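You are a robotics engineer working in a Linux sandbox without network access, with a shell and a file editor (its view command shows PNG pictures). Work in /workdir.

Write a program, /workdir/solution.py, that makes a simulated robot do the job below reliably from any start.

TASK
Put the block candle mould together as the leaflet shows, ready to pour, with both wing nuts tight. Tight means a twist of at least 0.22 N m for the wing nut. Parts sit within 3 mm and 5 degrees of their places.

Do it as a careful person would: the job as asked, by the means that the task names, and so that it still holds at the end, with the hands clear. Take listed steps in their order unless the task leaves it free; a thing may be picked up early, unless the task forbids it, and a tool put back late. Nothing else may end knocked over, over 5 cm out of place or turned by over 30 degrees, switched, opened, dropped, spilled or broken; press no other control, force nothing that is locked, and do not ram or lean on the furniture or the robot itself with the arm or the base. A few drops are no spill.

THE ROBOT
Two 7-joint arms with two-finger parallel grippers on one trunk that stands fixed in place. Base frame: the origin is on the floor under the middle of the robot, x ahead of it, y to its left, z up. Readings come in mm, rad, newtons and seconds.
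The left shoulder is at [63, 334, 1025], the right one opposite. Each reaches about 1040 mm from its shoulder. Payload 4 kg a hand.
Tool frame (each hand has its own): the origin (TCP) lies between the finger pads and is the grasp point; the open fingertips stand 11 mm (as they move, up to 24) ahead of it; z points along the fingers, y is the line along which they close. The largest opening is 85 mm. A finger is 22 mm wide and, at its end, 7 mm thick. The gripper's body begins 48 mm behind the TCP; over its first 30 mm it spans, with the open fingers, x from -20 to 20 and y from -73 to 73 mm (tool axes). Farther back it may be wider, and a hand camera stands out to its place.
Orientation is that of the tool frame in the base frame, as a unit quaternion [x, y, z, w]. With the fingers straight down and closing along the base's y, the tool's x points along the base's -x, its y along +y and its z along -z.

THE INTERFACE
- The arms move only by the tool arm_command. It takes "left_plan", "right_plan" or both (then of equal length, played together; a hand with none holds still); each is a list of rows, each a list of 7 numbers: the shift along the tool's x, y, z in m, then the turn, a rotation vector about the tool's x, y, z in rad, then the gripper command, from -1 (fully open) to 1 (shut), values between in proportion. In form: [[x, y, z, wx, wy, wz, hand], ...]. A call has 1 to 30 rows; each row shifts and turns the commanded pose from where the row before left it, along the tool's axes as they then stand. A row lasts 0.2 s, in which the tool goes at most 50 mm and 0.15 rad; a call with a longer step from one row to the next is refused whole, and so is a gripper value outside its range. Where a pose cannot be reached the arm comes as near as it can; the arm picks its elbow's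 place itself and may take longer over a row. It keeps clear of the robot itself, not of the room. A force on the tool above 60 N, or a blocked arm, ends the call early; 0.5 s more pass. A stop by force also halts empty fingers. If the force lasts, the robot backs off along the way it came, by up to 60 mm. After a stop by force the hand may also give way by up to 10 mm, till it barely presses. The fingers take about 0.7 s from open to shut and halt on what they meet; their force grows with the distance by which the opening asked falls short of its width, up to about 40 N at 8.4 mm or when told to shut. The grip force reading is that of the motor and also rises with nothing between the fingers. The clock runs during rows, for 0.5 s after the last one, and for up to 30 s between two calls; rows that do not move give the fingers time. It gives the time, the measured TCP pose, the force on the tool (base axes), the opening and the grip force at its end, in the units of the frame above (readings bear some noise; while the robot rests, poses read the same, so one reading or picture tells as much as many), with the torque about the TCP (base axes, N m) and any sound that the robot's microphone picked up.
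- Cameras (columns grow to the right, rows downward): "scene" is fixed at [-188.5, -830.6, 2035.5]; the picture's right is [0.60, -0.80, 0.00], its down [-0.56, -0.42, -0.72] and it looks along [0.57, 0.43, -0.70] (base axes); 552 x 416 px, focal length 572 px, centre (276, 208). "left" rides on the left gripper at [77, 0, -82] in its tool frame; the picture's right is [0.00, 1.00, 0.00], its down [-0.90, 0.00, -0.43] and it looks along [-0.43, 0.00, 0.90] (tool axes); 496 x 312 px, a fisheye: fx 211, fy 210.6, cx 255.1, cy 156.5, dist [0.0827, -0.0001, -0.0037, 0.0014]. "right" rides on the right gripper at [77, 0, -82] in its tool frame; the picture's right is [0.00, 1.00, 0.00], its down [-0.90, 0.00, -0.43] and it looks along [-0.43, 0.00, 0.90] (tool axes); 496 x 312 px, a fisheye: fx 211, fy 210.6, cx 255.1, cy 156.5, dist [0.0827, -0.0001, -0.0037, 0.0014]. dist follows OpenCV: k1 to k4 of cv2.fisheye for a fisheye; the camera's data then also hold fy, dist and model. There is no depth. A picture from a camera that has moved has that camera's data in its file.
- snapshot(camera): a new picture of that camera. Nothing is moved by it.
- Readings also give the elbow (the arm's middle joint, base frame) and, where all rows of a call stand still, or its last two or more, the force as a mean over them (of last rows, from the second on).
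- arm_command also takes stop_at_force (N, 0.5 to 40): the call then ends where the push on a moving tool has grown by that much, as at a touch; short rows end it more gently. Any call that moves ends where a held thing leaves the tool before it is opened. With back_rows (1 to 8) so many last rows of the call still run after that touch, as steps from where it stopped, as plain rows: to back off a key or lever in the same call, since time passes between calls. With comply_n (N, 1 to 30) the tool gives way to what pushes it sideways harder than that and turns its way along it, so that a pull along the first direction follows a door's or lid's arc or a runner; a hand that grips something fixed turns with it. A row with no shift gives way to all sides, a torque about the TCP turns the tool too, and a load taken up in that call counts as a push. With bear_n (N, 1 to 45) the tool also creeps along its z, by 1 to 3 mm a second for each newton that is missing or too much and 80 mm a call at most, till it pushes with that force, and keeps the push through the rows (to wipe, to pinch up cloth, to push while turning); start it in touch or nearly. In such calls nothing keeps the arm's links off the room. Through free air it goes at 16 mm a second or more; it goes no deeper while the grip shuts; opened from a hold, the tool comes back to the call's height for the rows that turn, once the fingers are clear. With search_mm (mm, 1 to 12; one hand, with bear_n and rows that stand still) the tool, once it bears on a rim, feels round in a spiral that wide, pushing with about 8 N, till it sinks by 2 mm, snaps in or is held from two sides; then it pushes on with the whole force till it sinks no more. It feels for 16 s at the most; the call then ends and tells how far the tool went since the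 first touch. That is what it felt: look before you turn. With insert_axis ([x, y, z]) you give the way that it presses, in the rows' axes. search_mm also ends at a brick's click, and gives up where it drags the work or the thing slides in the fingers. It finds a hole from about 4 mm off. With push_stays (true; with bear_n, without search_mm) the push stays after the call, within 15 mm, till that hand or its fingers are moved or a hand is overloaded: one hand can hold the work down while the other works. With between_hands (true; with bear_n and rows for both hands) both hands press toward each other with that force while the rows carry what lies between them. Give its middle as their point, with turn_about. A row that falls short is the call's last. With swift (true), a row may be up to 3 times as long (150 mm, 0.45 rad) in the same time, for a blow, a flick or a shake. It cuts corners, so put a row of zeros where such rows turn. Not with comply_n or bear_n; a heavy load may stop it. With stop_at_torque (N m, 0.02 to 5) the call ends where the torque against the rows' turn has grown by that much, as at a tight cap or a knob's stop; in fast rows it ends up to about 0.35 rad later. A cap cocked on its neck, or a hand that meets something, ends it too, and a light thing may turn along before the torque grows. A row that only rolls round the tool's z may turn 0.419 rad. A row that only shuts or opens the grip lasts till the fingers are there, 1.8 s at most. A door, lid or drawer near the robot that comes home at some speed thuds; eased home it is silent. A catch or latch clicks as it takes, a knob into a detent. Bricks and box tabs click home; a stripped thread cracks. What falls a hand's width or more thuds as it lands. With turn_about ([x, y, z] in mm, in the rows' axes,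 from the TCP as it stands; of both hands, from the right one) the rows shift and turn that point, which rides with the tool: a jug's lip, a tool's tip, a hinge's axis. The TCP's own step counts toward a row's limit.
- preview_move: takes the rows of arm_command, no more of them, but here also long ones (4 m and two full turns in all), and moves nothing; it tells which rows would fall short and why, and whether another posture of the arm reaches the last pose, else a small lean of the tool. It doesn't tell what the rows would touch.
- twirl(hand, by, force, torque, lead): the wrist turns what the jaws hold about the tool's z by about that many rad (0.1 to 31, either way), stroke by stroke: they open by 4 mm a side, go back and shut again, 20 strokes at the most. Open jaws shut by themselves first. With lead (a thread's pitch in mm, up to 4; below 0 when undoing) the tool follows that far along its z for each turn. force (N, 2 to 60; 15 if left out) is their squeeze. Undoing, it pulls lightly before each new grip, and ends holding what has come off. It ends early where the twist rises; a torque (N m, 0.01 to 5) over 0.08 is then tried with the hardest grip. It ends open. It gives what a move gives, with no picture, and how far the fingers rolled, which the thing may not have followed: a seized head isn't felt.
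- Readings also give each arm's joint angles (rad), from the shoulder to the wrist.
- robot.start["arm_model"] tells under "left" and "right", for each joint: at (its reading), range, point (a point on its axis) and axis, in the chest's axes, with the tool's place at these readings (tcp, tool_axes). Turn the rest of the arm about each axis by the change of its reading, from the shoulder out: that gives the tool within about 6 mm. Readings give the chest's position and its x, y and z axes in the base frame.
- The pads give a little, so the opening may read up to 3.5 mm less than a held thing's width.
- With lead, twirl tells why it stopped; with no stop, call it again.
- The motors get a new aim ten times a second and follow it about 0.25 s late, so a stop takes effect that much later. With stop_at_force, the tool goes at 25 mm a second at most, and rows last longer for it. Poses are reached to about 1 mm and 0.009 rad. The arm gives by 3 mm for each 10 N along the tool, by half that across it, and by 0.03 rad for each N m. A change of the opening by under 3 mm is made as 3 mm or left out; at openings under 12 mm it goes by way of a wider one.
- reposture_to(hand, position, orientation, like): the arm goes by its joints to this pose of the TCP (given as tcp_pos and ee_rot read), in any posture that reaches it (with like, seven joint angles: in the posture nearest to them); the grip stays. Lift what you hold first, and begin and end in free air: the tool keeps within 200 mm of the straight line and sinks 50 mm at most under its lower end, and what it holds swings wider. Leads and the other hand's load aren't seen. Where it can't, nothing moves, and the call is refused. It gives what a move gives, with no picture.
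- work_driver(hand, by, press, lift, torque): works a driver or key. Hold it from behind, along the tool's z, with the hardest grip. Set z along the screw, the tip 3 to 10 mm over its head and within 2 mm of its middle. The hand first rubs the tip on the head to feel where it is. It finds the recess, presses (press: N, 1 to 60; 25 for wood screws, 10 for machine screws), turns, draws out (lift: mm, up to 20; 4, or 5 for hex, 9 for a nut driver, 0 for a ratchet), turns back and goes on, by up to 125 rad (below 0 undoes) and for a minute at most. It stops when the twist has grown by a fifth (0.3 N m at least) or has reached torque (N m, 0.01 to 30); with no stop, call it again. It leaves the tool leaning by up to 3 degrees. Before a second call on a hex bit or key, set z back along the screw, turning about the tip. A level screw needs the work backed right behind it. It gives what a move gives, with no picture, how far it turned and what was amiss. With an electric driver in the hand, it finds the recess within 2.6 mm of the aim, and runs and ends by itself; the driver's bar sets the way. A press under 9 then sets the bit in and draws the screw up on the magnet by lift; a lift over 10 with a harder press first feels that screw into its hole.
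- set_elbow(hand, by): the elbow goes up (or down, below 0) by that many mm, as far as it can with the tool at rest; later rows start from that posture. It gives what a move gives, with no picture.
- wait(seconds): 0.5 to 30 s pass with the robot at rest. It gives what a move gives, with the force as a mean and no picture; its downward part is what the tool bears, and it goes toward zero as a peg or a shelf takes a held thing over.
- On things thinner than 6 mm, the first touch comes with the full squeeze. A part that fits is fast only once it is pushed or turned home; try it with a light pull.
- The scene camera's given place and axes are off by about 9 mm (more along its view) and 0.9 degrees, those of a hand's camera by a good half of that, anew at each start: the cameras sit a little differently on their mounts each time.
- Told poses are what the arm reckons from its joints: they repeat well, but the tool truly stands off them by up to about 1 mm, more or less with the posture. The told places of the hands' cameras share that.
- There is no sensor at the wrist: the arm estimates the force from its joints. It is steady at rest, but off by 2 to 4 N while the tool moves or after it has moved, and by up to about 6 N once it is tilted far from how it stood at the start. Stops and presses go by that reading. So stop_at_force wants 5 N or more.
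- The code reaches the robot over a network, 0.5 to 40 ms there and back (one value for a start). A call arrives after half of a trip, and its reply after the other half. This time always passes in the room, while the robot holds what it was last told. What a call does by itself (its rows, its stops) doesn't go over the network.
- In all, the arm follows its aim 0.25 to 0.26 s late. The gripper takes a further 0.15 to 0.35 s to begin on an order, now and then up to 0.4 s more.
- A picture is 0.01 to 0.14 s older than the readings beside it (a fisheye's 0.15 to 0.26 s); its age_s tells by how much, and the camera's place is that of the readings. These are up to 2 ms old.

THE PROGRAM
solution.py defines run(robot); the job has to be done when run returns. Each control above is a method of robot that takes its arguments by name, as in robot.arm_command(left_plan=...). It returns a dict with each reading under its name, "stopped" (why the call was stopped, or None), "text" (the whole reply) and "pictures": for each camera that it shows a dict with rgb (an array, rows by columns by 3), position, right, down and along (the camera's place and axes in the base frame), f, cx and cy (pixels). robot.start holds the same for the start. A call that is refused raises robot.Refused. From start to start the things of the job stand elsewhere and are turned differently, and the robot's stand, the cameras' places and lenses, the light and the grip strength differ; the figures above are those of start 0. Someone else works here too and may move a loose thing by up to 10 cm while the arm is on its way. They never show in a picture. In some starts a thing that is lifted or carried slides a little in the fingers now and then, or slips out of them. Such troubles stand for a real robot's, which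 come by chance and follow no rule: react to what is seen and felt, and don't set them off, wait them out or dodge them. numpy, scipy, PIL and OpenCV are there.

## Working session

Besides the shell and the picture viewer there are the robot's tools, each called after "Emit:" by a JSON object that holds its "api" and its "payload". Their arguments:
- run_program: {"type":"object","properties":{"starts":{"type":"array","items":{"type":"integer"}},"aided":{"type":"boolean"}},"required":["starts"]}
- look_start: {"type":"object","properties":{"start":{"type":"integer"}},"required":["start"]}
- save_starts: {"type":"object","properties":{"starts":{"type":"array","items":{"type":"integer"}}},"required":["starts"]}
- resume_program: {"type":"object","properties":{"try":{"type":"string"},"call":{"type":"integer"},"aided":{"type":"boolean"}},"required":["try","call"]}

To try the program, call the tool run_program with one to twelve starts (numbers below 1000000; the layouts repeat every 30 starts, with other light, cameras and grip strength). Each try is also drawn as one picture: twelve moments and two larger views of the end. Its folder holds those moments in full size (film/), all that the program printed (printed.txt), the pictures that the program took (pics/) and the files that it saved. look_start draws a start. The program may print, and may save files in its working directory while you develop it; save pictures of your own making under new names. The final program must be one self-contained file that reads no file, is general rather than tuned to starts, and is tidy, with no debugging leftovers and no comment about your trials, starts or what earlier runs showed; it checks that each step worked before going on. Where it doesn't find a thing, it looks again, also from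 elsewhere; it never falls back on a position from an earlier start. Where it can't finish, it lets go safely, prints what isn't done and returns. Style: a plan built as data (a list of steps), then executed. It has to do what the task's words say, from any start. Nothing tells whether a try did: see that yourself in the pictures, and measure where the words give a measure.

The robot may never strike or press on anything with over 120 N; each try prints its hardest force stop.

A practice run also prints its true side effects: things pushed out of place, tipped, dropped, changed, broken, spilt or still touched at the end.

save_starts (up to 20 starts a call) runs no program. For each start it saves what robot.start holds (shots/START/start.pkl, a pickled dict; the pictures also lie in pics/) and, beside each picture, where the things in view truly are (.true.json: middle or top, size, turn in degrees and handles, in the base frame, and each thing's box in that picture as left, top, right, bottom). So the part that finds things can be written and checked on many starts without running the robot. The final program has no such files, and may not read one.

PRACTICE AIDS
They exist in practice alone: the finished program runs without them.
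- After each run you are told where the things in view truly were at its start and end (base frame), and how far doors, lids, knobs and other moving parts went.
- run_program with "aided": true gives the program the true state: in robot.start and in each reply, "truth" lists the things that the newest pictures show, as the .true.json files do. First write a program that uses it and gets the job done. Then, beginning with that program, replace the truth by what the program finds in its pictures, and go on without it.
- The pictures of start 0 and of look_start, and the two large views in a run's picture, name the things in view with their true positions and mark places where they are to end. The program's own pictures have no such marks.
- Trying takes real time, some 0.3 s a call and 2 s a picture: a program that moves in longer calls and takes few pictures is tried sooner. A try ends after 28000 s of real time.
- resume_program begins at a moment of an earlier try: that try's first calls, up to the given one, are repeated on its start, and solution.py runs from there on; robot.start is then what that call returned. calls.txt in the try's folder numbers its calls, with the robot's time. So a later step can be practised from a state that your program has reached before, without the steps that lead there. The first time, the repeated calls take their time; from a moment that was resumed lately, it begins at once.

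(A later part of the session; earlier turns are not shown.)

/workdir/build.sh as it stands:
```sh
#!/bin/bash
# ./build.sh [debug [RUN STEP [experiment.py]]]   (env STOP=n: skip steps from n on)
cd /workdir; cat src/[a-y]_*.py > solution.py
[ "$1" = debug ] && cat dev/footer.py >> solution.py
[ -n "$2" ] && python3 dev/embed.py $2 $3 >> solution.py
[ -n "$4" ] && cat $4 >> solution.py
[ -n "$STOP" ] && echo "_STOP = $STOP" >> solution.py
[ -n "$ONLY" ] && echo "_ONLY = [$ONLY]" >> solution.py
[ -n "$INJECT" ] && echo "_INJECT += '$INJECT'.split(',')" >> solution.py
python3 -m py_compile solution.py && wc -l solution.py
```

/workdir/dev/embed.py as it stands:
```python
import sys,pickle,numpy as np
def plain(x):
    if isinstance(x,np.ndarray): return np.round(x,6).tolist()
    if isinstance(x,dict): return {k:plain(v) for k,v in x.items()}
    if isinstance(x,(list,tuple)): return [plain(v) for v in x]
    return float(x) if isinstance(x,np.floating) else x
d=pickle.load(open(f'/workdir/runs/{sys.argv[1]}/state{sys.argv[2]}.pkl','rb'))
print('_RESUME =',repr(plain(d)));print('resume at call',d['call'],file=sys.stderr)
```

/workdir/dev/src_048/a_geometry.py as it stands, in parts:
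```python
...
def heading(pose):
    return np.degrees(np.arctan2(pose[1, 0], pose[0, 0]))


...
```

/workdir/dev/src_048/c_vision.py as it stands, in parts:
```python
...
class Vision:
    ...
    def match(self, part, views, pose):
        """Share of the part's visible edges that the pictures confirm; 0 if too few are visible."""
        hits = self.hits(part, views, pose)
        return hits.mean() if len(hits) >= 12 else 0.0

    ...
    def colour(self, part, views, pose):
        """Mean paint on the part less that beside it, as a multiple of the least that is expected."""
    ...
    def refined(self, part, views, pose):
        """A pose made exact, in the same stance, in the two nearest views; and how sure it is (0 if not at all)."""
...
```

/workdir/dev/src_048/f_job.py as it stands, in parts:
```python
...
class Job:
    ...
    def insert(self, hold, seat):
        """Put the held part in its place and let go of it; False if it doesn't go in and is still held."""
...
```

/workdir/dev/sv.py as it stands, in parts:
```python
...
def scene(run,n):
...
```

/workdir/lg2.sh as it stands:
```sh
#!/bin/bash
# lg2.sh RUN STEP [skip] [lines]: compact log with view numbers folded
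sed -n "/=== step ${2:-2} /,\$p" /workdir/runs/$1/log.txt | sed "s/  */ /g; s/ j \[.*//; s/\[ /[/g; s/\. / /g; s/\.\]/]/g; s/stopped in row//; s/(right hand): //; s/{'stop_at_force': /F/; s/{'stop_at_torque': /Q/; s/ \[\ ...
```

Emit:
{"api": "run_program", "payload": {"starts": [135,136,137,139,140,141], "aided": true}}

```text
start 135: the program ran to its end; ended at 1240 s after 784 calls; force stops 0; side effects: mould pin on the floor; picture: runs/050_start135/film.png
truly, at the start (base frame, mm): mould base middle [623.0, -233.0, 967.0], turned -93.0 degrees; mould seal middle [650.0, -57.0, 906.0], turned -93.0 degrees; mould half middle [643.0, 39.0, 945.0], turned -73.0 degrees; mould half middle [647.0, 113.0, 945.0], turned 120.0 degrees; wide clamp band middle [556.0, -67.0, 907.0], turned -95.0 degrees; narrow clamp band middle [552.0, 126.0, 907.0], turned -74.0 degrees; mould bridge middle [571.0, -486.0, 921.0], turned -73.0 degrees; wick pin middle [691.0, -398.0, 968.0], turned -73.0 degrees; filling funnel middle [717.0, -484.0, 963.0], turned -73.0 degrees; wing nut middle [621.0, -424.0, 918.0], turned -81.0 degrees; wing nut middle [646.0, -510.0, 918.0], turned -65.0 degrees; leaflet middle [806.0, 22.0, 1033.0], turned -87.0 degrees
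truly, at the end (base frame, mm): mould base middle [623.0, -233.0, 967.0], turned -93.0 degrees; mould seal middle [624.0, -233.0, 922.0], turned -93.0 degrees; mould half middle [623.0, -247.0, 965.0], turned -92.0 degrees; mould half middle [624.0, -219.0, 965.0], turned 87.0 degrees; wide clamp band middle [624.0, -232.0, 955.0], turned -92.0 degrees; narrow clamp band middle [623.0, -233.0, 989.0], turned -93.0 degrees; mould bridge middle [623.0, -232.0, 1015.0], turned -93.0 degrees; filling funnel middle [717.0, -484.0, 963.0], turned -73.0 degrees; wing nut middle [626.0, -175.0, 1031.0], turned 167.0 degrees; wing nut middle [621.0, -291.0, 1031.0], turned -40.0 degrees; fittings rack middle [639.0, -466.0, 922.0], turned -73.0 degrees
truly, parts that move: top black chest drawer slides from 0 (shut) to 353 (open) mm: 0 at the start, 0 to 0 on the way, 0 at the end; second black chest drawer slides from 0 (shut) to 353 (open) mm: 0 at the start, 0 to 0 on the way, 0 at the end
Stopped: there is no room to take the pin. Not done: push the wick pin in; set the funnel in

start 136: the program ran to its end; ended at 1018 s after 654 calls; force stops 0; side effects: none; picture: runs/050_start136/film.png
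truly, at the start (base frame, mm): mould base middle [616.0, -219.0, 967.0], turned -102.0 degrees; mould seal middle [647.0, -59.0, 906.0], turned -87.0 degrees; mould half middle [634.0, 43.0, 945.0], turned -88.0 degrees; mould half middle [636.0, 134.0, 945.0], turned 120.0 degrees; wide clamp band middle [540.0, -42.0, 907.0], turned -88.0 degrees; narrow clamp band middle [554.0, 41.0, 907.0], turned -71.0 degrees; mould bridge middle [559.0, -471.0, 921.0], turned -95.0 degrees; wick pin middle [702.0, -434.0, 968.0], turned -95.0 degrees; filling funnel middle [695.0, -523.0, 963.0], turned -95.0 degrees; wing nut middle [628.0, -432.0, 918.0], turned -103.0 degrees; wing nut middle [620.0, -522.0, 918.0], turned -87.0 degrees; leaflet middle [806.0, -8.0, 1033.0], turned -89.0 degrees
truly, at the end (base frame, mm): mould base middle [616.0, -219.0, 967.0], turned -102.0 degrees; mould seal middle [616.0, -219.0, 922.0], turned -101.0 degrees; mould half middle [613.0, -233.0, 965.0], turned -101.0 degrees; mould half middle [618.0, -205.0, 965.0], turned 79.0 degrees; wide clamp band middle [615.0, -219.0, 955.0], turned -101.0 degrees; narrow clamp band middle [615.0, -219.0, 989.0], turned -101.0 degrees; mould bridge middle [616.0, -218.0, 1015.0], turned -102.0 degrees; wick pin middle [616.0, -219.0, 980.0], turned -102.0 degrees; filling funnel middle [613.0, -232.0, 1040.0], turned -43.0 degrees; wing nut middle [604.0, -275.0, 1031.0], turned -22.0 degrees; wing nut middle [627.0, -162.0, 1031.0], turned 2.0 degrees; fittings rack middle [629.0, -477.0, 922.0], turned -95.0 degrees
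truly, parts that move: top black chest drawer slides from 0 (shut) to 353 (open) mm: 0 at the start, 0 to 0 on the way, 0 at the end; second black chest drawer slides from 0 (shut) to 353 (open) mm: 0 at the start, 0 to 0 on the way, 0 at the end
The mould is ready to pour.

start 137: the program ran to its end; ended at 1267 s after 846 calls; force stops 0; side effects: mould nut1 on the floor; picture: runs/050_start137/film.png
truly, at the start (base frame, mm): mould base middle [612.0, -222.0, 967.0], turned -99.0 degrees; mould seal middle [650.0, -78.0, 906.0], turned -92.0 degrees; mould half middle [650.0, 43.0, 945.0], turned -78.0 degrees; mould half middle [624.0, 98.0, 945.0], turned 88.0 degrees; wide clamp band middle [549.0, -50.0, 907.0], turned -118.0 degrees; narrow clamp band middle [569.0, 38.0, 907.0], turned -95.0 degrees; mould bridge middle [583.0, -446.0, 921.0], turned -98.0 degrees; wick pin middle [728.0, -416.0, 968.0], turned -98.0 degrees; filling funnel middle [716.0, -505.0, 963.0], turned -98.0 degrees; wing nut middle [653.0, -410.0, 918.0], turned -106.0 degrees; wing nut middle [641.0, -500.0, 918.0], turned -90.0 degrees; fittings rack middle [652.0, -456.0, 922.0], turned -98.0 degrees
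truly, at the end (base frame, mm): mould base middle [612.0, -222.0, 967.0], turned -99.0 degrees; mould seal middle [612.0, -222.0, 922.0], turned -99.0 degrees; mould half middle [610.0, -236.0, 965.0], turned -99.0 degrees; mould half middle [614.0, -208.0, 965.0], turned 81.0 degrees; wide clamp band middle [612.0, -222.0, 955.0], turned -98.0 degrees; narrow clamp band middle [612.0, -222.0, 989.0], turned -98.0 degrees; mould bridge middle [613.0, -222.0, 1015.0], turned -99.0 degrees; wick pin middle [729.0, -416.0, 968.0], turned -98.0 degrees; filling funnel middle [717.0, -505.0, 963.0], turned -98.0 degrees; wing nut middle [603.0, -122.0, 910.0], turned -67.0 degrees; fittings rack middle [653.0, -456.0, 922.0], turned -98.0 degrees
truly, parts that move: top black chest drawer slides from 0 (shut) to 353 (open) mm: 0 at the start, 0 to 0 on the way, 0 at the end; second black chest drawer slides from 0 (shut) to 353 (open) mm: 0 at the start, 0 to 0 on the way, 0 at the end
Stopped: there is no room to take the nut. Not done: screw the first wing nut tight; screw the second wing nut tight; push the wick pin in; set the funnel in

start 139: the program ran to its end; ended at 1125 s after 701 calls; force stops 0; side effects: none; picture: runs/050_start139/film.png
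truly, at the start (base frame, mm): mould base middle [635.0, -208.0, 967.0], turned -94.0 degrees; mould seal middle [655.0, -18.0, 906.0], turned -80.0 degrees; mould half middle [625.0, 79.0, 945.0], turned -81.0 degrees; mould half middle [591.0, 160.0, 945.0], turned 124.0 degrees; wide clamp band middle [553.0, -51.0, 907.0], turned -100.0 degrees; narrow clamp band middle [549.0, 62.0, 907.0], turned -105.0 degrees; mould bridge middle [610.0, -450.0, 921.0], turned -82.0 degrees; wick pin middle [741.0, -381.0, 968.0], turned -82.0 degrees; filling funnel middle [754.0, -469.0, 963.0], turned -82.0 degrees; wing nut middle [668.0, -396.0, 918.0], turned -90.0 degrees; wing nut middle [681.0, -485.0, 918.0], turned -74.0 degrees; leaflet middle [821.0, 75.0, 1033.0], turned -86.0 degrees
truly, at the end (base frame, mm): mould base middle [635.0, -208.0, 967.0], turned -94.0 degrees; mould seal middle [635.0, -207.0, 922.0], turned -93.0 degrees; mould half middle [634.0, -222.0, 965.0], turned -94.0 degrees; mould half middle [636.0, -193.0, 965.0], turned 86.0 degrees; wide clamp band middle [634.0, -207.0, 955.0], turned -94.0 degrees; narrow clamp band middle [634.0, -207.0, 989.0], turned -94.0 degrees; mould bridge middle [635.0, -207.0, 1015.0], turned -94.0 degrees; wick pin middle [635.0, -208.0, 980.0], turned -57.0 degrees; filling funnel middle [635.0, -221.0, 1040.0], turned -87.0 degrees; wing nut middle [631.0, -265.0, 1031.0], turned 174.0 degrees; wing nut middle [639.0, -150.0, 1031.0], turned -6.0 degrees; fittings rack middle [679.0, -440.0, 922.0], turned -82.0 degrees
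truly, parts that move: top black chest drawer slides from 0 (shut) to 353 (open) mm: 0 at the start, 0 to 0 on the way, 0 at the end; second black chest drawer slides from 0 (shut) to 353 (open) mm: 0 at the start, 0 to 0 on the way, 0 at the end
The mould is ready to pour.

start 140: the program ran to its end; ended at 1274 s after 834 calls; force stops 0; side effects: mould pin on the floor; picture: runs/050_start140/film.png
truly, at the start (base frame, mm): mould base middle [622.0, -227.0, 967.0], turned -77.0 degrees; mould seal middle [677.0, -28.0, 906.0], turned -86.0 degrees; mould half middle [671.0, 50.0, 945.0], turned -110.0 degrees; mould half middle [639.0, 150.0, 945.0], turned 68.0 degrees; wide clamp band middle [560.0, -18.0, 907.0], turned -100.0 degrees; narrow clamp band middle [536.0, 126.0, 907.0], turned -76.0 degrees; mould bridge middle [570.0, -477.0, 921.0], turned -101.0 degrees; wick pin middle [717.0, -456.0, 968.0], turned -101.0 degrees; filling funnel middle [700.0, -544.0, 963.0], turned -101.0 degrees; wing nut middle [643.0, -445.0, 918.0], turned -109.0 degrees; wing nut middle [625.0, -534.0, 918.0], turned -93.0 degrees
truly, at the end (base frame, mm): mould base middle [622.0, -227.0, 967.0], turned -77.0 degrees; mould seal middle [622.0, -227.0, 922.0], turned -76.0 degrees; mould half middle [625.0, -241.0, 965.0], turned -77.0 degrees; mould half middle [619.0, -213.0, 965.0], turned 103.0 degrees; wide clamp band middle [622.0, -227.0, 955.0], turned 103.0 degrees; narrow clamp band middle [622.0, -226.0, 989.0], turned -77.0 degrees; mould bridge middle [622.0, -226.0, 1015.0], turned -77.0 degrees; wick pin middle [149.0, -283.0, 4.0], turned 29.0 degrees; filling funnel middle [700.0, -544.0, 963.0], turned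 -101.0 degrees; wing nut middle [635.0, -283.0, 1031.0], turned -28.0 degrees; wing nut middle [609.0, -170.0, 1031.0], turned -20.0 degrees; fittings rack middle [639.0, -491.0, 922.0], turned -101.0 degrees
truly, parts that move: top black chest drawer slides from 0 (shut) to 353 (open) mm: 0 at the start, 0 to 0 on the way, -0 at the end; second black chest drawer slides from 0 (shut) to 353 (open) mm: 0 at the start, 0 to 0 on the way, 0 at the end
Stopped: the pin can't be found. Not done: push the wick pin in; set the funnel in

start 141: the program ran to its end; ended at 719 s after 460 calls; force stops 0; side effects: none; picture: runs/050_start141/film.png
truly, at the start (base frame, mm): mould base middle [653.0, -240.0, 967.0], turned -89.0 degrees; mould seal middle [536.0, -177.0, 906.0], turned -83.0 degrees; mould half middle [640.0, 21.0, 945.0], turned -76.0 degrees; mould half middle [642.0, 152.0, 945.0], turned 99.0 degrees; wide clamp band middle [550.0, -80.0, 907.0], turned -77.0 degrees; narrow clamp band middle [574.0, 105.0, 907.0], turned -85.0 degrees; mould bridge middle [566.0, -450.0, 921.0], turned -88.0 degrees; wick pin middle [704.0, -395.0, 968.0], turned -88.0 degrees; filling funnel middle [708.0, -484.0, 963.0], turned -88.0 degrees; wing nut middle [630.0, -402.0, 918.0], turned -96.0 degrees; wing nut middle [633.0, -492.0, 918.0], turned -80.0 degrees; fittings rack middle [636.0, -447.0, 922.0], turned -88.0 degrees; leaflet middle [810.0, 85.0, 1033.0], turned -85.0 degrees
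truly, at the end (base frame, mm): mould base middle [653.0, -240.0, 967.0], turned -89.0 degrees; mould seal middle [654.0, -240.0, 922.0], turned -89.0 degrees; mould half middle [654.0, -254.0, 965.0], turned -89.0 degrees; mould half middle [653.0, -226.0, 965.0], turned 91.0 degrees; wide clamp band middle [653.0, -240.0, 955.0], turned -89.0 degrees; narrow clamp band middle [653.0, -240.0, 989.0], turned -88.0 degrees; mould bridge middle [606.0, -90.0, 905.0], turned -178.0 degrees; wick pin middle [704.0, -395.0, 968.0], turned -88.0 degrees; filling funnel middle [708.0, -484.0, 963.0], turned -88.0 degrees; wing nut middle [630.0, -402.0, 918.0], turned -96.0 degrees; wing nut middle [633.0, -492.0, 918.0], turned -80.0 degrees; fittings rack middle [636.0, -447.0, 922.0], turned -88.0 degrees
truly, parts that move: top black chest drawer slides from 0 (shut) to 353 (open) mm: 0 at the start, 0 to 0 on the way, 0 at the end; second black chest drawer slides from 0 (shut) to 353 (open) mm: 0 at the start, 0 to 0 on the way, 0 at the end
Stopped: there is no room to take the bridge. Not done: lay the bridge on the studs; screw the first wing nut tight; screw the second wing nut tight; push the wick pin in; set the funnel in
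```

```bash
cd /workdir; for s in 135 136 137 139 140 141; do echo -n "$s: "; grep -h "INJECT\|SLIP" runs/050_start$s/log.txt | sed -E 's/  */ /g; s/.*SLIP/SLIP/' | tr '\n' '|' | cut -c1-330; echo; done; echo; ./lg2.sh 050_start141 8 1 30 | cut -c1-170; echo;  ./lg2.sh 050_start137 9 1 70 | cut -c1-170
```

```text
135:  INJECT wide band moved [ 67. -167. 134.]| INJECT narrow band moved [ 72. -358. 113.]| INJECT bridge moved [ 53. 253. 114.]| INJECT nut moved [-26. 219. 136.]|SLIP nut moved [ -0. 0. 129.]| INJECT pin moved [-69. 166. 110.]|

136:  INJECT wide band moved [ 75. -177. 84.]| INJECT narrow band moved [ 62. -260. 113.]| INJECT bridge moved [ 56. 252. 118.]| INJECT nut moved [ 7. 358. 127.]|SLIP nut moved [ -6. 42. 147.]| INJECT pin moved [-87. 215. 110.]| INJECT funnel moved [-82. 291. 100.]|

137: SLIP seal moved [ -39. -144. 32.]|SLIP half moved [-1. 1. 37.]|SLIP half moved [-0. 0. 48.]| INJECT wide band moved [ 63. -172. 84.]| INJECT narrow band moved [ 43. -260. 113.]| INJECT bridge moved [ 29. 224. 119.]|SLIP nut moved [ -8. 202. 149.]|SLIP nut moved [-0. 0. 58.]|SLIP nut moved [-48. 313. 48.]|

139:  INJECT wide band moved [ 82. -156. 124.]| INJECT narrow band moved [ 86. -269. 111.]| INJECT bridge moved [ 24. 243. 119.]| INJECT nut moved [-42. 334. 127.]| INJECT pin moved [-105. 173. 110.]| INJECT funnel moved [-120. 248. 92.]|

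140:  INJECT wide band moved [ 61. -210. 113.]| INJECT narrow band moved [ 85. -352. 113.]| INJECT bridge moved [ 52. 251. 119.]| INJECT nut moved [-16. 363. 125.]| INJECT pin moved [-96. 234. 118.]|

141:  INJECT wide band moved [ 103. -160. 92.]| INJECT narrow band moved [ 79. -346. 112.]| INJECT bridge moved [ 86. 211. 133.]|


 === step 8 call 359 t554.7
 >put bridge
 >take bridge w24 at(0, 0) lean0 c3.8
 v64 >locate bridge
 at [567.04 -450.09 916 -87.88 0 ] TRUE [566 -450 916 -88] tilt 0
 v65 = True [566.9 -450.15 916 -87.77 0 ] w 24.0 TRUE [566 -450 916 -88] tilt 0
 >aim bridge w24 at(0, 0) lean0 c3.8
 v66 load True [654.3 -240.95 1057.03 -88.61 0.12] m0.84 inhand [-0.29 -0.05 26.37] TRUE [654 -240 1057 -89] tilt 0
 INJECT bridge moved [86 211 133]
 !! Slipped injected
 >seated bridge w24 at(0, 0) lean0 c3.8
 >gap bridge w24 at(0, 0) lean0 c3.8
 v67 v68 gap 17.2 [-0.43 -0.29 12.41 3.08 3.44 -0.08] [653.97 -239.24 1022.41 -88.62 4.62] m0.60 TRUE [651 -241 1014 -87] tilt 12
 v69 >locate bridge
 at [651.41 -239.09 1022.41 -85.93 4.62] TRUE [651 -241 1014 -87] tilt 12
 >make_room
 >take bridge w24 at(0, 0) lean3 c3.2
 v70 >locate bridge
 at [651.4 -241.35 1022.41 -86.07 4.62] TRUE [651 -241 1014 -87] tilt 12
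 v71 = True [651.35 -240.81 1022.41 -86.59 4.62] w 24.4 TRUE [651 -241 1014 -87] tilt 12
 >set_down
 >locate bridge
 v72 v73 v74 v75 v76 v77 search bridge m0.58 [743 -60] [723.4 -17.4 916.7] tilt 74 [([606.0, -90.0, 905.0], 0)]
 v78 v79 v80 search bridge m0.59 [435 32] [485.8 5.8 896.9] tilt 80 [([606.0, -90.0, 905.0], 0)]
 v81 v82 v83 search bridge m0.40 [771 -124] [756.4 -88.5 990.9] tilt 69 [([606.0, -90.0, 905.0], 0)]
 v84 v85 v86 search bridge m0.40 [435 -220] [396.2 -182.9 1064.8] tilt 62 [([606.0, -90.0, 905.0], 0)]
 at [480.82 5.79 896.04 -87.24 80.35] TRUE [606 -90 900 -178] tilt 0
 v87 >locate bridge
 at [479.73 2.43 896.04 -88.62 80.35] TRUE [606 -90 900 -178] tilt 0
 >make_room

 === step 9 call 511 t777.9
 >put nut
 >take nut w14 at(0, 0) lean35 c2.5
 v96 >locate nut
 at [641.04 -498.75 908 -90.06 0 ] TRUE [641 -500 908 -90] tilt 0
 v97 = True [640.77 -499.7 908 -89.1 0 ] w 14.0 TRUE [641 -500 908 -90] tilt 0
 >aim nut w14 at(0, 0) lean35 c2.5
 play {} [624.7 -295 1084.1] yaw-22 w 3.6  22 the held ['heard: thud'] SLIP nut moved [-8 202 149]
 !! Slipped the part slipped out of the fingers
 !! Slipped the part slipped out of the fingers
 >let_go nut 0
 play {} [624.7 -295 1084.3] yaw-22 w 15.6 ['heard: thud, thud, thud']
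 play {} [624.7 -295 1084.2] yaw-22 w 15.6 ['heard: thud, thud']
 >locate nut
 v98 v99 v100 v101 v102 v103 search nut m0.00 [646 -392] [([653.0, -410.0, 918.0], 0), ([-268.0, -892.0, 7.0], 90)]
 v104 v105 v106 search nut m0.68 [638 -388] [654.5 -403.9 921.4] tilt 56 [([653.0, -410.0, 918.0], 0), ([-268.0, -892.0, 7.0], 90)]
 at [653.37 -412.3 915.66 54.21 56.07] TRUE [653 -410 908 -106] tilt 0
 >take nut w14 at(0, 0) lean35 c5.8
 v107 >locate nut
 at [653.7 -409.25 908 -104.77 0 ] TRUE [653 -410 908 -106] tilt 0
 v108 = True [653.12 -410.34 908 -105.56 0 ] w 14.0 TRUE [653 -410 908 -106] tilt 0
 >aim nut w14 at(0, 0) lean35 c5.8
 play {} [655 -402.5 993.6] yaw-106 w 3.6  6 the held [] SLIP nut moved [-0 0 58]
 !! Slipped the part slipped out of the fingers
 !! Slipped the part slipped out of the fingers
 >let_go nut 0
 >locate nut
 v109 v110 v111 v112 v113 v114 search nut m0.43 [659 -396] [658.4 -416.8 912.6] tilt 25 [([654.0, -410.0, 918.0], 0), ([-268.0, -892.0, 7.0], 90)]
 v115 v116 v117 search nut m0.60 [655 -396] [650.8 -413.5 931.5] tilt 145 [([654.0, -410.0, 918.0], 0), ([-268.0, -892.0, 7.0], 90)]
 v118 v119 v120 search nut m0.00 [651 -424] [([654.0, -410.0, 918.0], 0), ([-268.0, -892.0, 7.0], 90)]
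 at [646.92 -418.06 939.83 81.94 144.52] TRUE [654 -410 908 -108] tilt 0
 v121 >locate nut
 at [649.7 -412.33 939.83 73.55 144.52] TRUE [654 -410 908 -108] tilt 0
 v122 >locate nut
 at [651.75 -415.02 915.66 52.28 56.07] TRUE [654 -410 908 -108] tilt 0
 v123 >locate nut
 at [650.04 -411.59 939.83 72.7 144.52] TRUE [654 -410 908 -108] tilt 0
 v124 >locate nut
 at [651.52 -414.32 915.66 50.47 56.07] TRUE [654 -410 908 -108] tilt 0
 >make_room
 >take nut w14 at(0, 0) lean148 c7.3
 v125 >locate nut
 at [647.49 -408.72 939.83 -109.41 144.52] TRUE [654 -410 908 -108] tilt 0
 v126 >locate nut
 v127 v128 v129 v130 v131 v132 search nut m0.57 [650 -423] [654.2 -404.7 923.5] tilt 115 [([654.0, -410.0, 918.0], 0), ([-268.0, -892.0, 7.0], 90)]
 v133 v134 v135 search nut m0.57 [646 -423] [653.7 -409.9 918.2] tilt 0 [([654.0, -410.0, 918.0], 0), ([-268.0, -892.0, 7.0], 90)]
 v136 v137 v138 search nut m0.00 [654 -399] [([654.0, -410.0, 918.0], 0), ([-268.0, -892.0, 7.0], 90)]
 at [653.37 -395.49 927.83 49.22 115.01] TRUE [654 -410 908 -108] tilt 0
 = False [653.37 -395.49 927.83 49.22 115.01] w 85.2 TRUE [654 -410 908 -108] tilt 0
 v139 >locate nut
 at [651.34 -397.69 927.83 55.82 115.01] TRUE [654 -410 908 -108] tilt 0
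 v140 >locate nut
 at [654.17 -417.3 915.66 60.52 56.07] TRUE [654 -410 908 -108] tilt 0
 >make_room
 >take nut w14 at(0, 0) lean115 c11.1
 v141 >locate nut
 at [650.96 -397.96 927.83 -129.49 115.01] TRUE [654 -410 908 -108] tilt 0
 v142 >locate nut
 v143 v144 v145 v146 v147 v148 search nut m0.67 [656 -413] [653.8 -405.6 914.2] tilt 37 [([654.0, -410.0, 918.0], 0), ([-268.0, -892.0, 7.0], 90)]
 at [652.8 -399.55 906.03 104.35 36.89] TRUE [654 -410 908 -75] tilt 0
 = False [652.8 -399.55 906.03 104.35 36.89] w 84.8 TRUE [654 -410 908 -75] tilt 0
 v149 >locate nut
 at [653.28 -400.89 906.03 106.01 36.89] TRUE [654 -410 908 -75] tilt 0
 v150 >locate nut
 at [654.9 -415.51 915.66 74.81 56.07] TRUE [654 -410 908 -75] tilt 0
 >make_room
 >take nut w14 at(0, 0) lean47 c9.2
 v151 >locate nut
 at [652.88 -403 906.03 -72.27 36.89] TRUE [654 -410 908 -75] tilt 0
 v152 = True [653.26 -403.35 906.03 -73.3 36.89] w 14.0 TRUE [654 -410 908 -75] tilt 0
```

```bash
cd /workdir && ./lg2.sh 050_start135 11 1 34 | cut -c1-170; echo;  ./lg2.sh 050_start140 11 1 20 | cut -c1-170
```

```text
 === step 11 call 664 t1063.6
 >put pin
 >take pin w11 at(0, 0) lean5 c0.4
 v91 >locate pin
 at [691.9 -398.78 912 -0 0 ] TRUE [692 -398 912 -73] tilt 1
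 v92 = True [691.74 -398.72 912 -0 0 ] w 10.6 TRUE [692 -398 912 -73] tilt 1
 >aim pin w11 at(0, 0) lean5 c0.4
 v93 load True [624.89 -228.28 1054.53 -2.19 0.26] m0.78 inhand [-1.9 0.13 125.98] TRUE [624 -228 1055 -76] tilt 0
 v94 load True [622.88 -228.46 1029.83 -2.77 0.14] m0.78 inhand [-1.85 0.17 126.07] TRUE [623 -228 1030 -77] tilt 0
 >lower pin w11 at(0, 0) lean5 c0.4
 INJECT pin moved [-69 166 110]
 !! Slipped injected
 >seated pin w11 at(0, 0) lean5 c0.4
 >gap pin w11 at(0, 0) lean5 c0.4
 v95 v96 gap inf [0.23 0.33 5.58 0.38 -0.22 0 ] [623.3 -232.49 928.58 -2.45 0.44] m0.22 TRUE [-55 -298 -5 123] tilt 88
 >locate pin
 v97 v98 v99 v100 v101 v102 search pin m0.42 [640 -174] [609.4 -215.6 1015.9] tilt 80 [([-55.0, -298.0, 4.0], 88)]
 v103 v104 v105 search pin m0.62 [653 -335] [635.9 -255.7 1016.9] tilt 66 [([-55.0, -298.0, 4.0], 88)]
 v106 v107 v108 search pin m0.42 [649 -327] [623.1 -297.7 1042.5] tilt 167 [([-55.0, -298.0, 4.0], 88)]
 v109 v110 v111 search pin m0.44 [641 -319] [634.8 -255.6 1018.6] tilt 64 [([-55.0, -298.0, 4.0], 88)]
 at [645.85 -204.89 994.36 78.96 66.45] TRUE [-55 -298 -5 123] tilt 88
 >take pin w11 at(0, 0) lean15 c9.2
 v112 >locate pin
 at [639.92 -205.04 994.36 -102.43 66.45] TRUE [-55 -298 -5 123] tilt 88
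 = False [639.92 -205.04 994.36 -102.43 66.45] w 84.7 TRUE [-55 -298 -5 123] tilt 88
 v113 >locate pin
 at [638.65 -205.96 994.36 -97.06 66.45] TRUE [-55 -298 -5 123] tilt 88
 >take pin w11 at(0, 0) lean10 c7.7
 v114 >locate pin
 at [634.06 -203.13 994.36 -98.64 66.45] TRUE [-55 -298 -5 123] tilt 88
 = False [634.06 -203.13 994.36 -98.64 66.45] w 84.7 TRUE [-55 -298 -5 123] tilt 88
 v115 >locate pin
 v116 v117 v118 v119 v120 v121 search pin m0.66 [639 -174] [614.9 -194.8 979.8] tilt 26 [([-55.0, -298.0, 4.0], 88)]
 at [610.75 -219.22 929.02 -99.58 26.04] TRUE [-55 -298 -5 123] tilt 88

 === step 11 call 676 t1053.2
 >put pin
 >take pin w11 at(0, 0) lean10 c1.3
 v89 >locate pin
 at [716.59 -455.73 912 -0 0 ] TRUE [717 -456 912 -101] tilt 1
 v90 = True [716.69 -455.92 912 -0 0 ] w 10.8 TRUE [717 -456 912 -101] tilt 1
 >aim pin w11 at(0, 0) lean10 c1.3
 v91 load True [621.37 -220.76 1054.47 12.9 0.17] m0.96 inhand [-3.3 -0.13 126.43] TRUE [621 -221 1054 -89] tilt 1
 INJECT pin moved [-96 234 118]
 !! Slipped injected
 >seated pin w11 at(0, 0) lean10 c1.3
 >gap pin w11 at(0, 0) lean10 c1.3
 v92 v93 gap inf [-0.72 -0.32 5.65 -0.23 0.37 -0 ] [621.71 -226.92 928.65 12.83 0.43] m0.17 TRUE [149 -283 -5 29] tilt 88
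 >locate pin
 v94 v95 v96 v97 v98 v99 search pin m0.46 [652 -297] [643 -275 1014.8] tilt 145 [([149.0, -283.0, 4.0], 88)]
 v100 v101 v102 search pin m0.38 [680 -329] [626 -336.6 963.2] tilt 138 [([149.0, -283.0, 4.0], 88)]
 v103 v104 v105 search pin m0.36 [676 -321] [644.1 -334.3 970.8] tilt 144 [([149.0, -283.0, 4.0], 88)]
 v106 v107 v108 v109 v110 v111 v112 v113 search pin m0.36 [778 216] [768.8 252.1 1005.8] tilt 57 [([149.0, -283.0, 4.0], 88)]
 v114 v115 v116 search pin m0.00 [862 300] [([149.0, -283.0, 4.0], 88)]
 v117 v118 v119 search pin m0.00 [878 308] [([149.0, -283.0, 4.0], 88)]
```

```bash
cd /workdir && export OMP_NUM_THREADS=1 OPENBLAS_NUM_THREADS=1 && python3 dev/sv.py 050_start141 72 73 74 75 76 77 -p bridge -c 248,156
```

```text
(no output)
```

View /workdir/view/a.png

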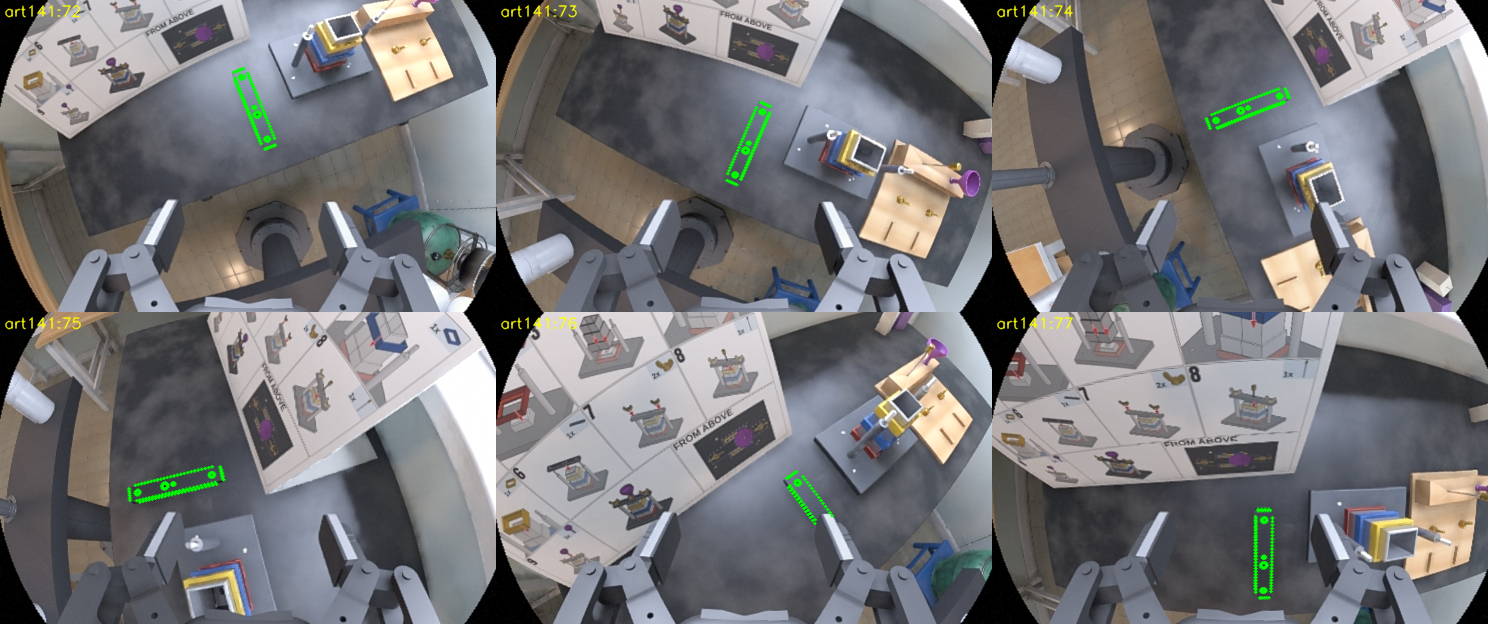

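```bash
cd /workdir && export OMP_NUM_THREADS=1 OPENBLAS_NUM_THREADS=1 && cat > dev/t42.py <<'E'
import sys;sys.path.insert(0,'/workdir/dev')
from sv import *
run='050_start141'
for n in range(72,78):
    V,v=scene(run,n);p=[p for p in V.parts if p.name=='bridge'][0]
    pose,merit=V.refined(p,[v],p.pose);print(n,'m%.2f'%V.match(p,[v],pose),'col%.2f'%V.colour(p,[v],pose),np.round(pose[:3,3],1),round(heading(pose),1),merit)
E
python3 dev/t42.py; python3 dev/sv.py 050_start141 72 73 77 -raw -f 2 -s 248,200 -c 248,170
```

```text
72 m0.84 col0.30 [606.9 -91.  900. ] -177.5 0.0
73 m0.51 col0.19 [607.  -89.9 900. ] -178.1 0.0
74 m0.74 col0.17 [606.9 -89.4 900. ] -177.9 0.0
75 m0.83 col0.14 [606.1 -90.2 900. ] -177.7 0.0
76 m0.77 col-0.88 [606. -90. 900.] -177.6 -0.0
77 m0.60 col0.11 [606.1 -90.4 900. ] -177.1 0.0
```

View /workdir/view/a.png

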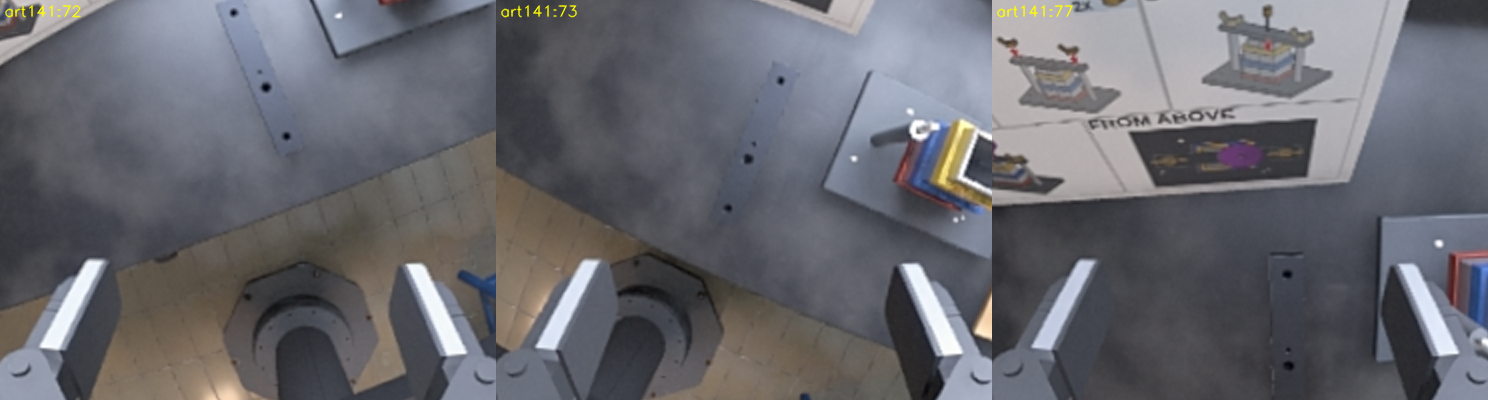

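```bash
cd /workdir && diff -r src dev/src_048 && echo same; ./build.sh && diff solution.py dev/solution_048.py && echo clean_same; wc -l src/*.py solution.py; awk 'length>120' src/*.py | head
```

```text
same
1783 solution.py
clean_same
   120 src/a_geometry.py
   220 src/b_shapes.py
   495 src/c_vision.py
   163 src/d_arm.py
   158 src/e_grips.py
   627 src/f_job.py
  1783 solution.py
  3566 total
```

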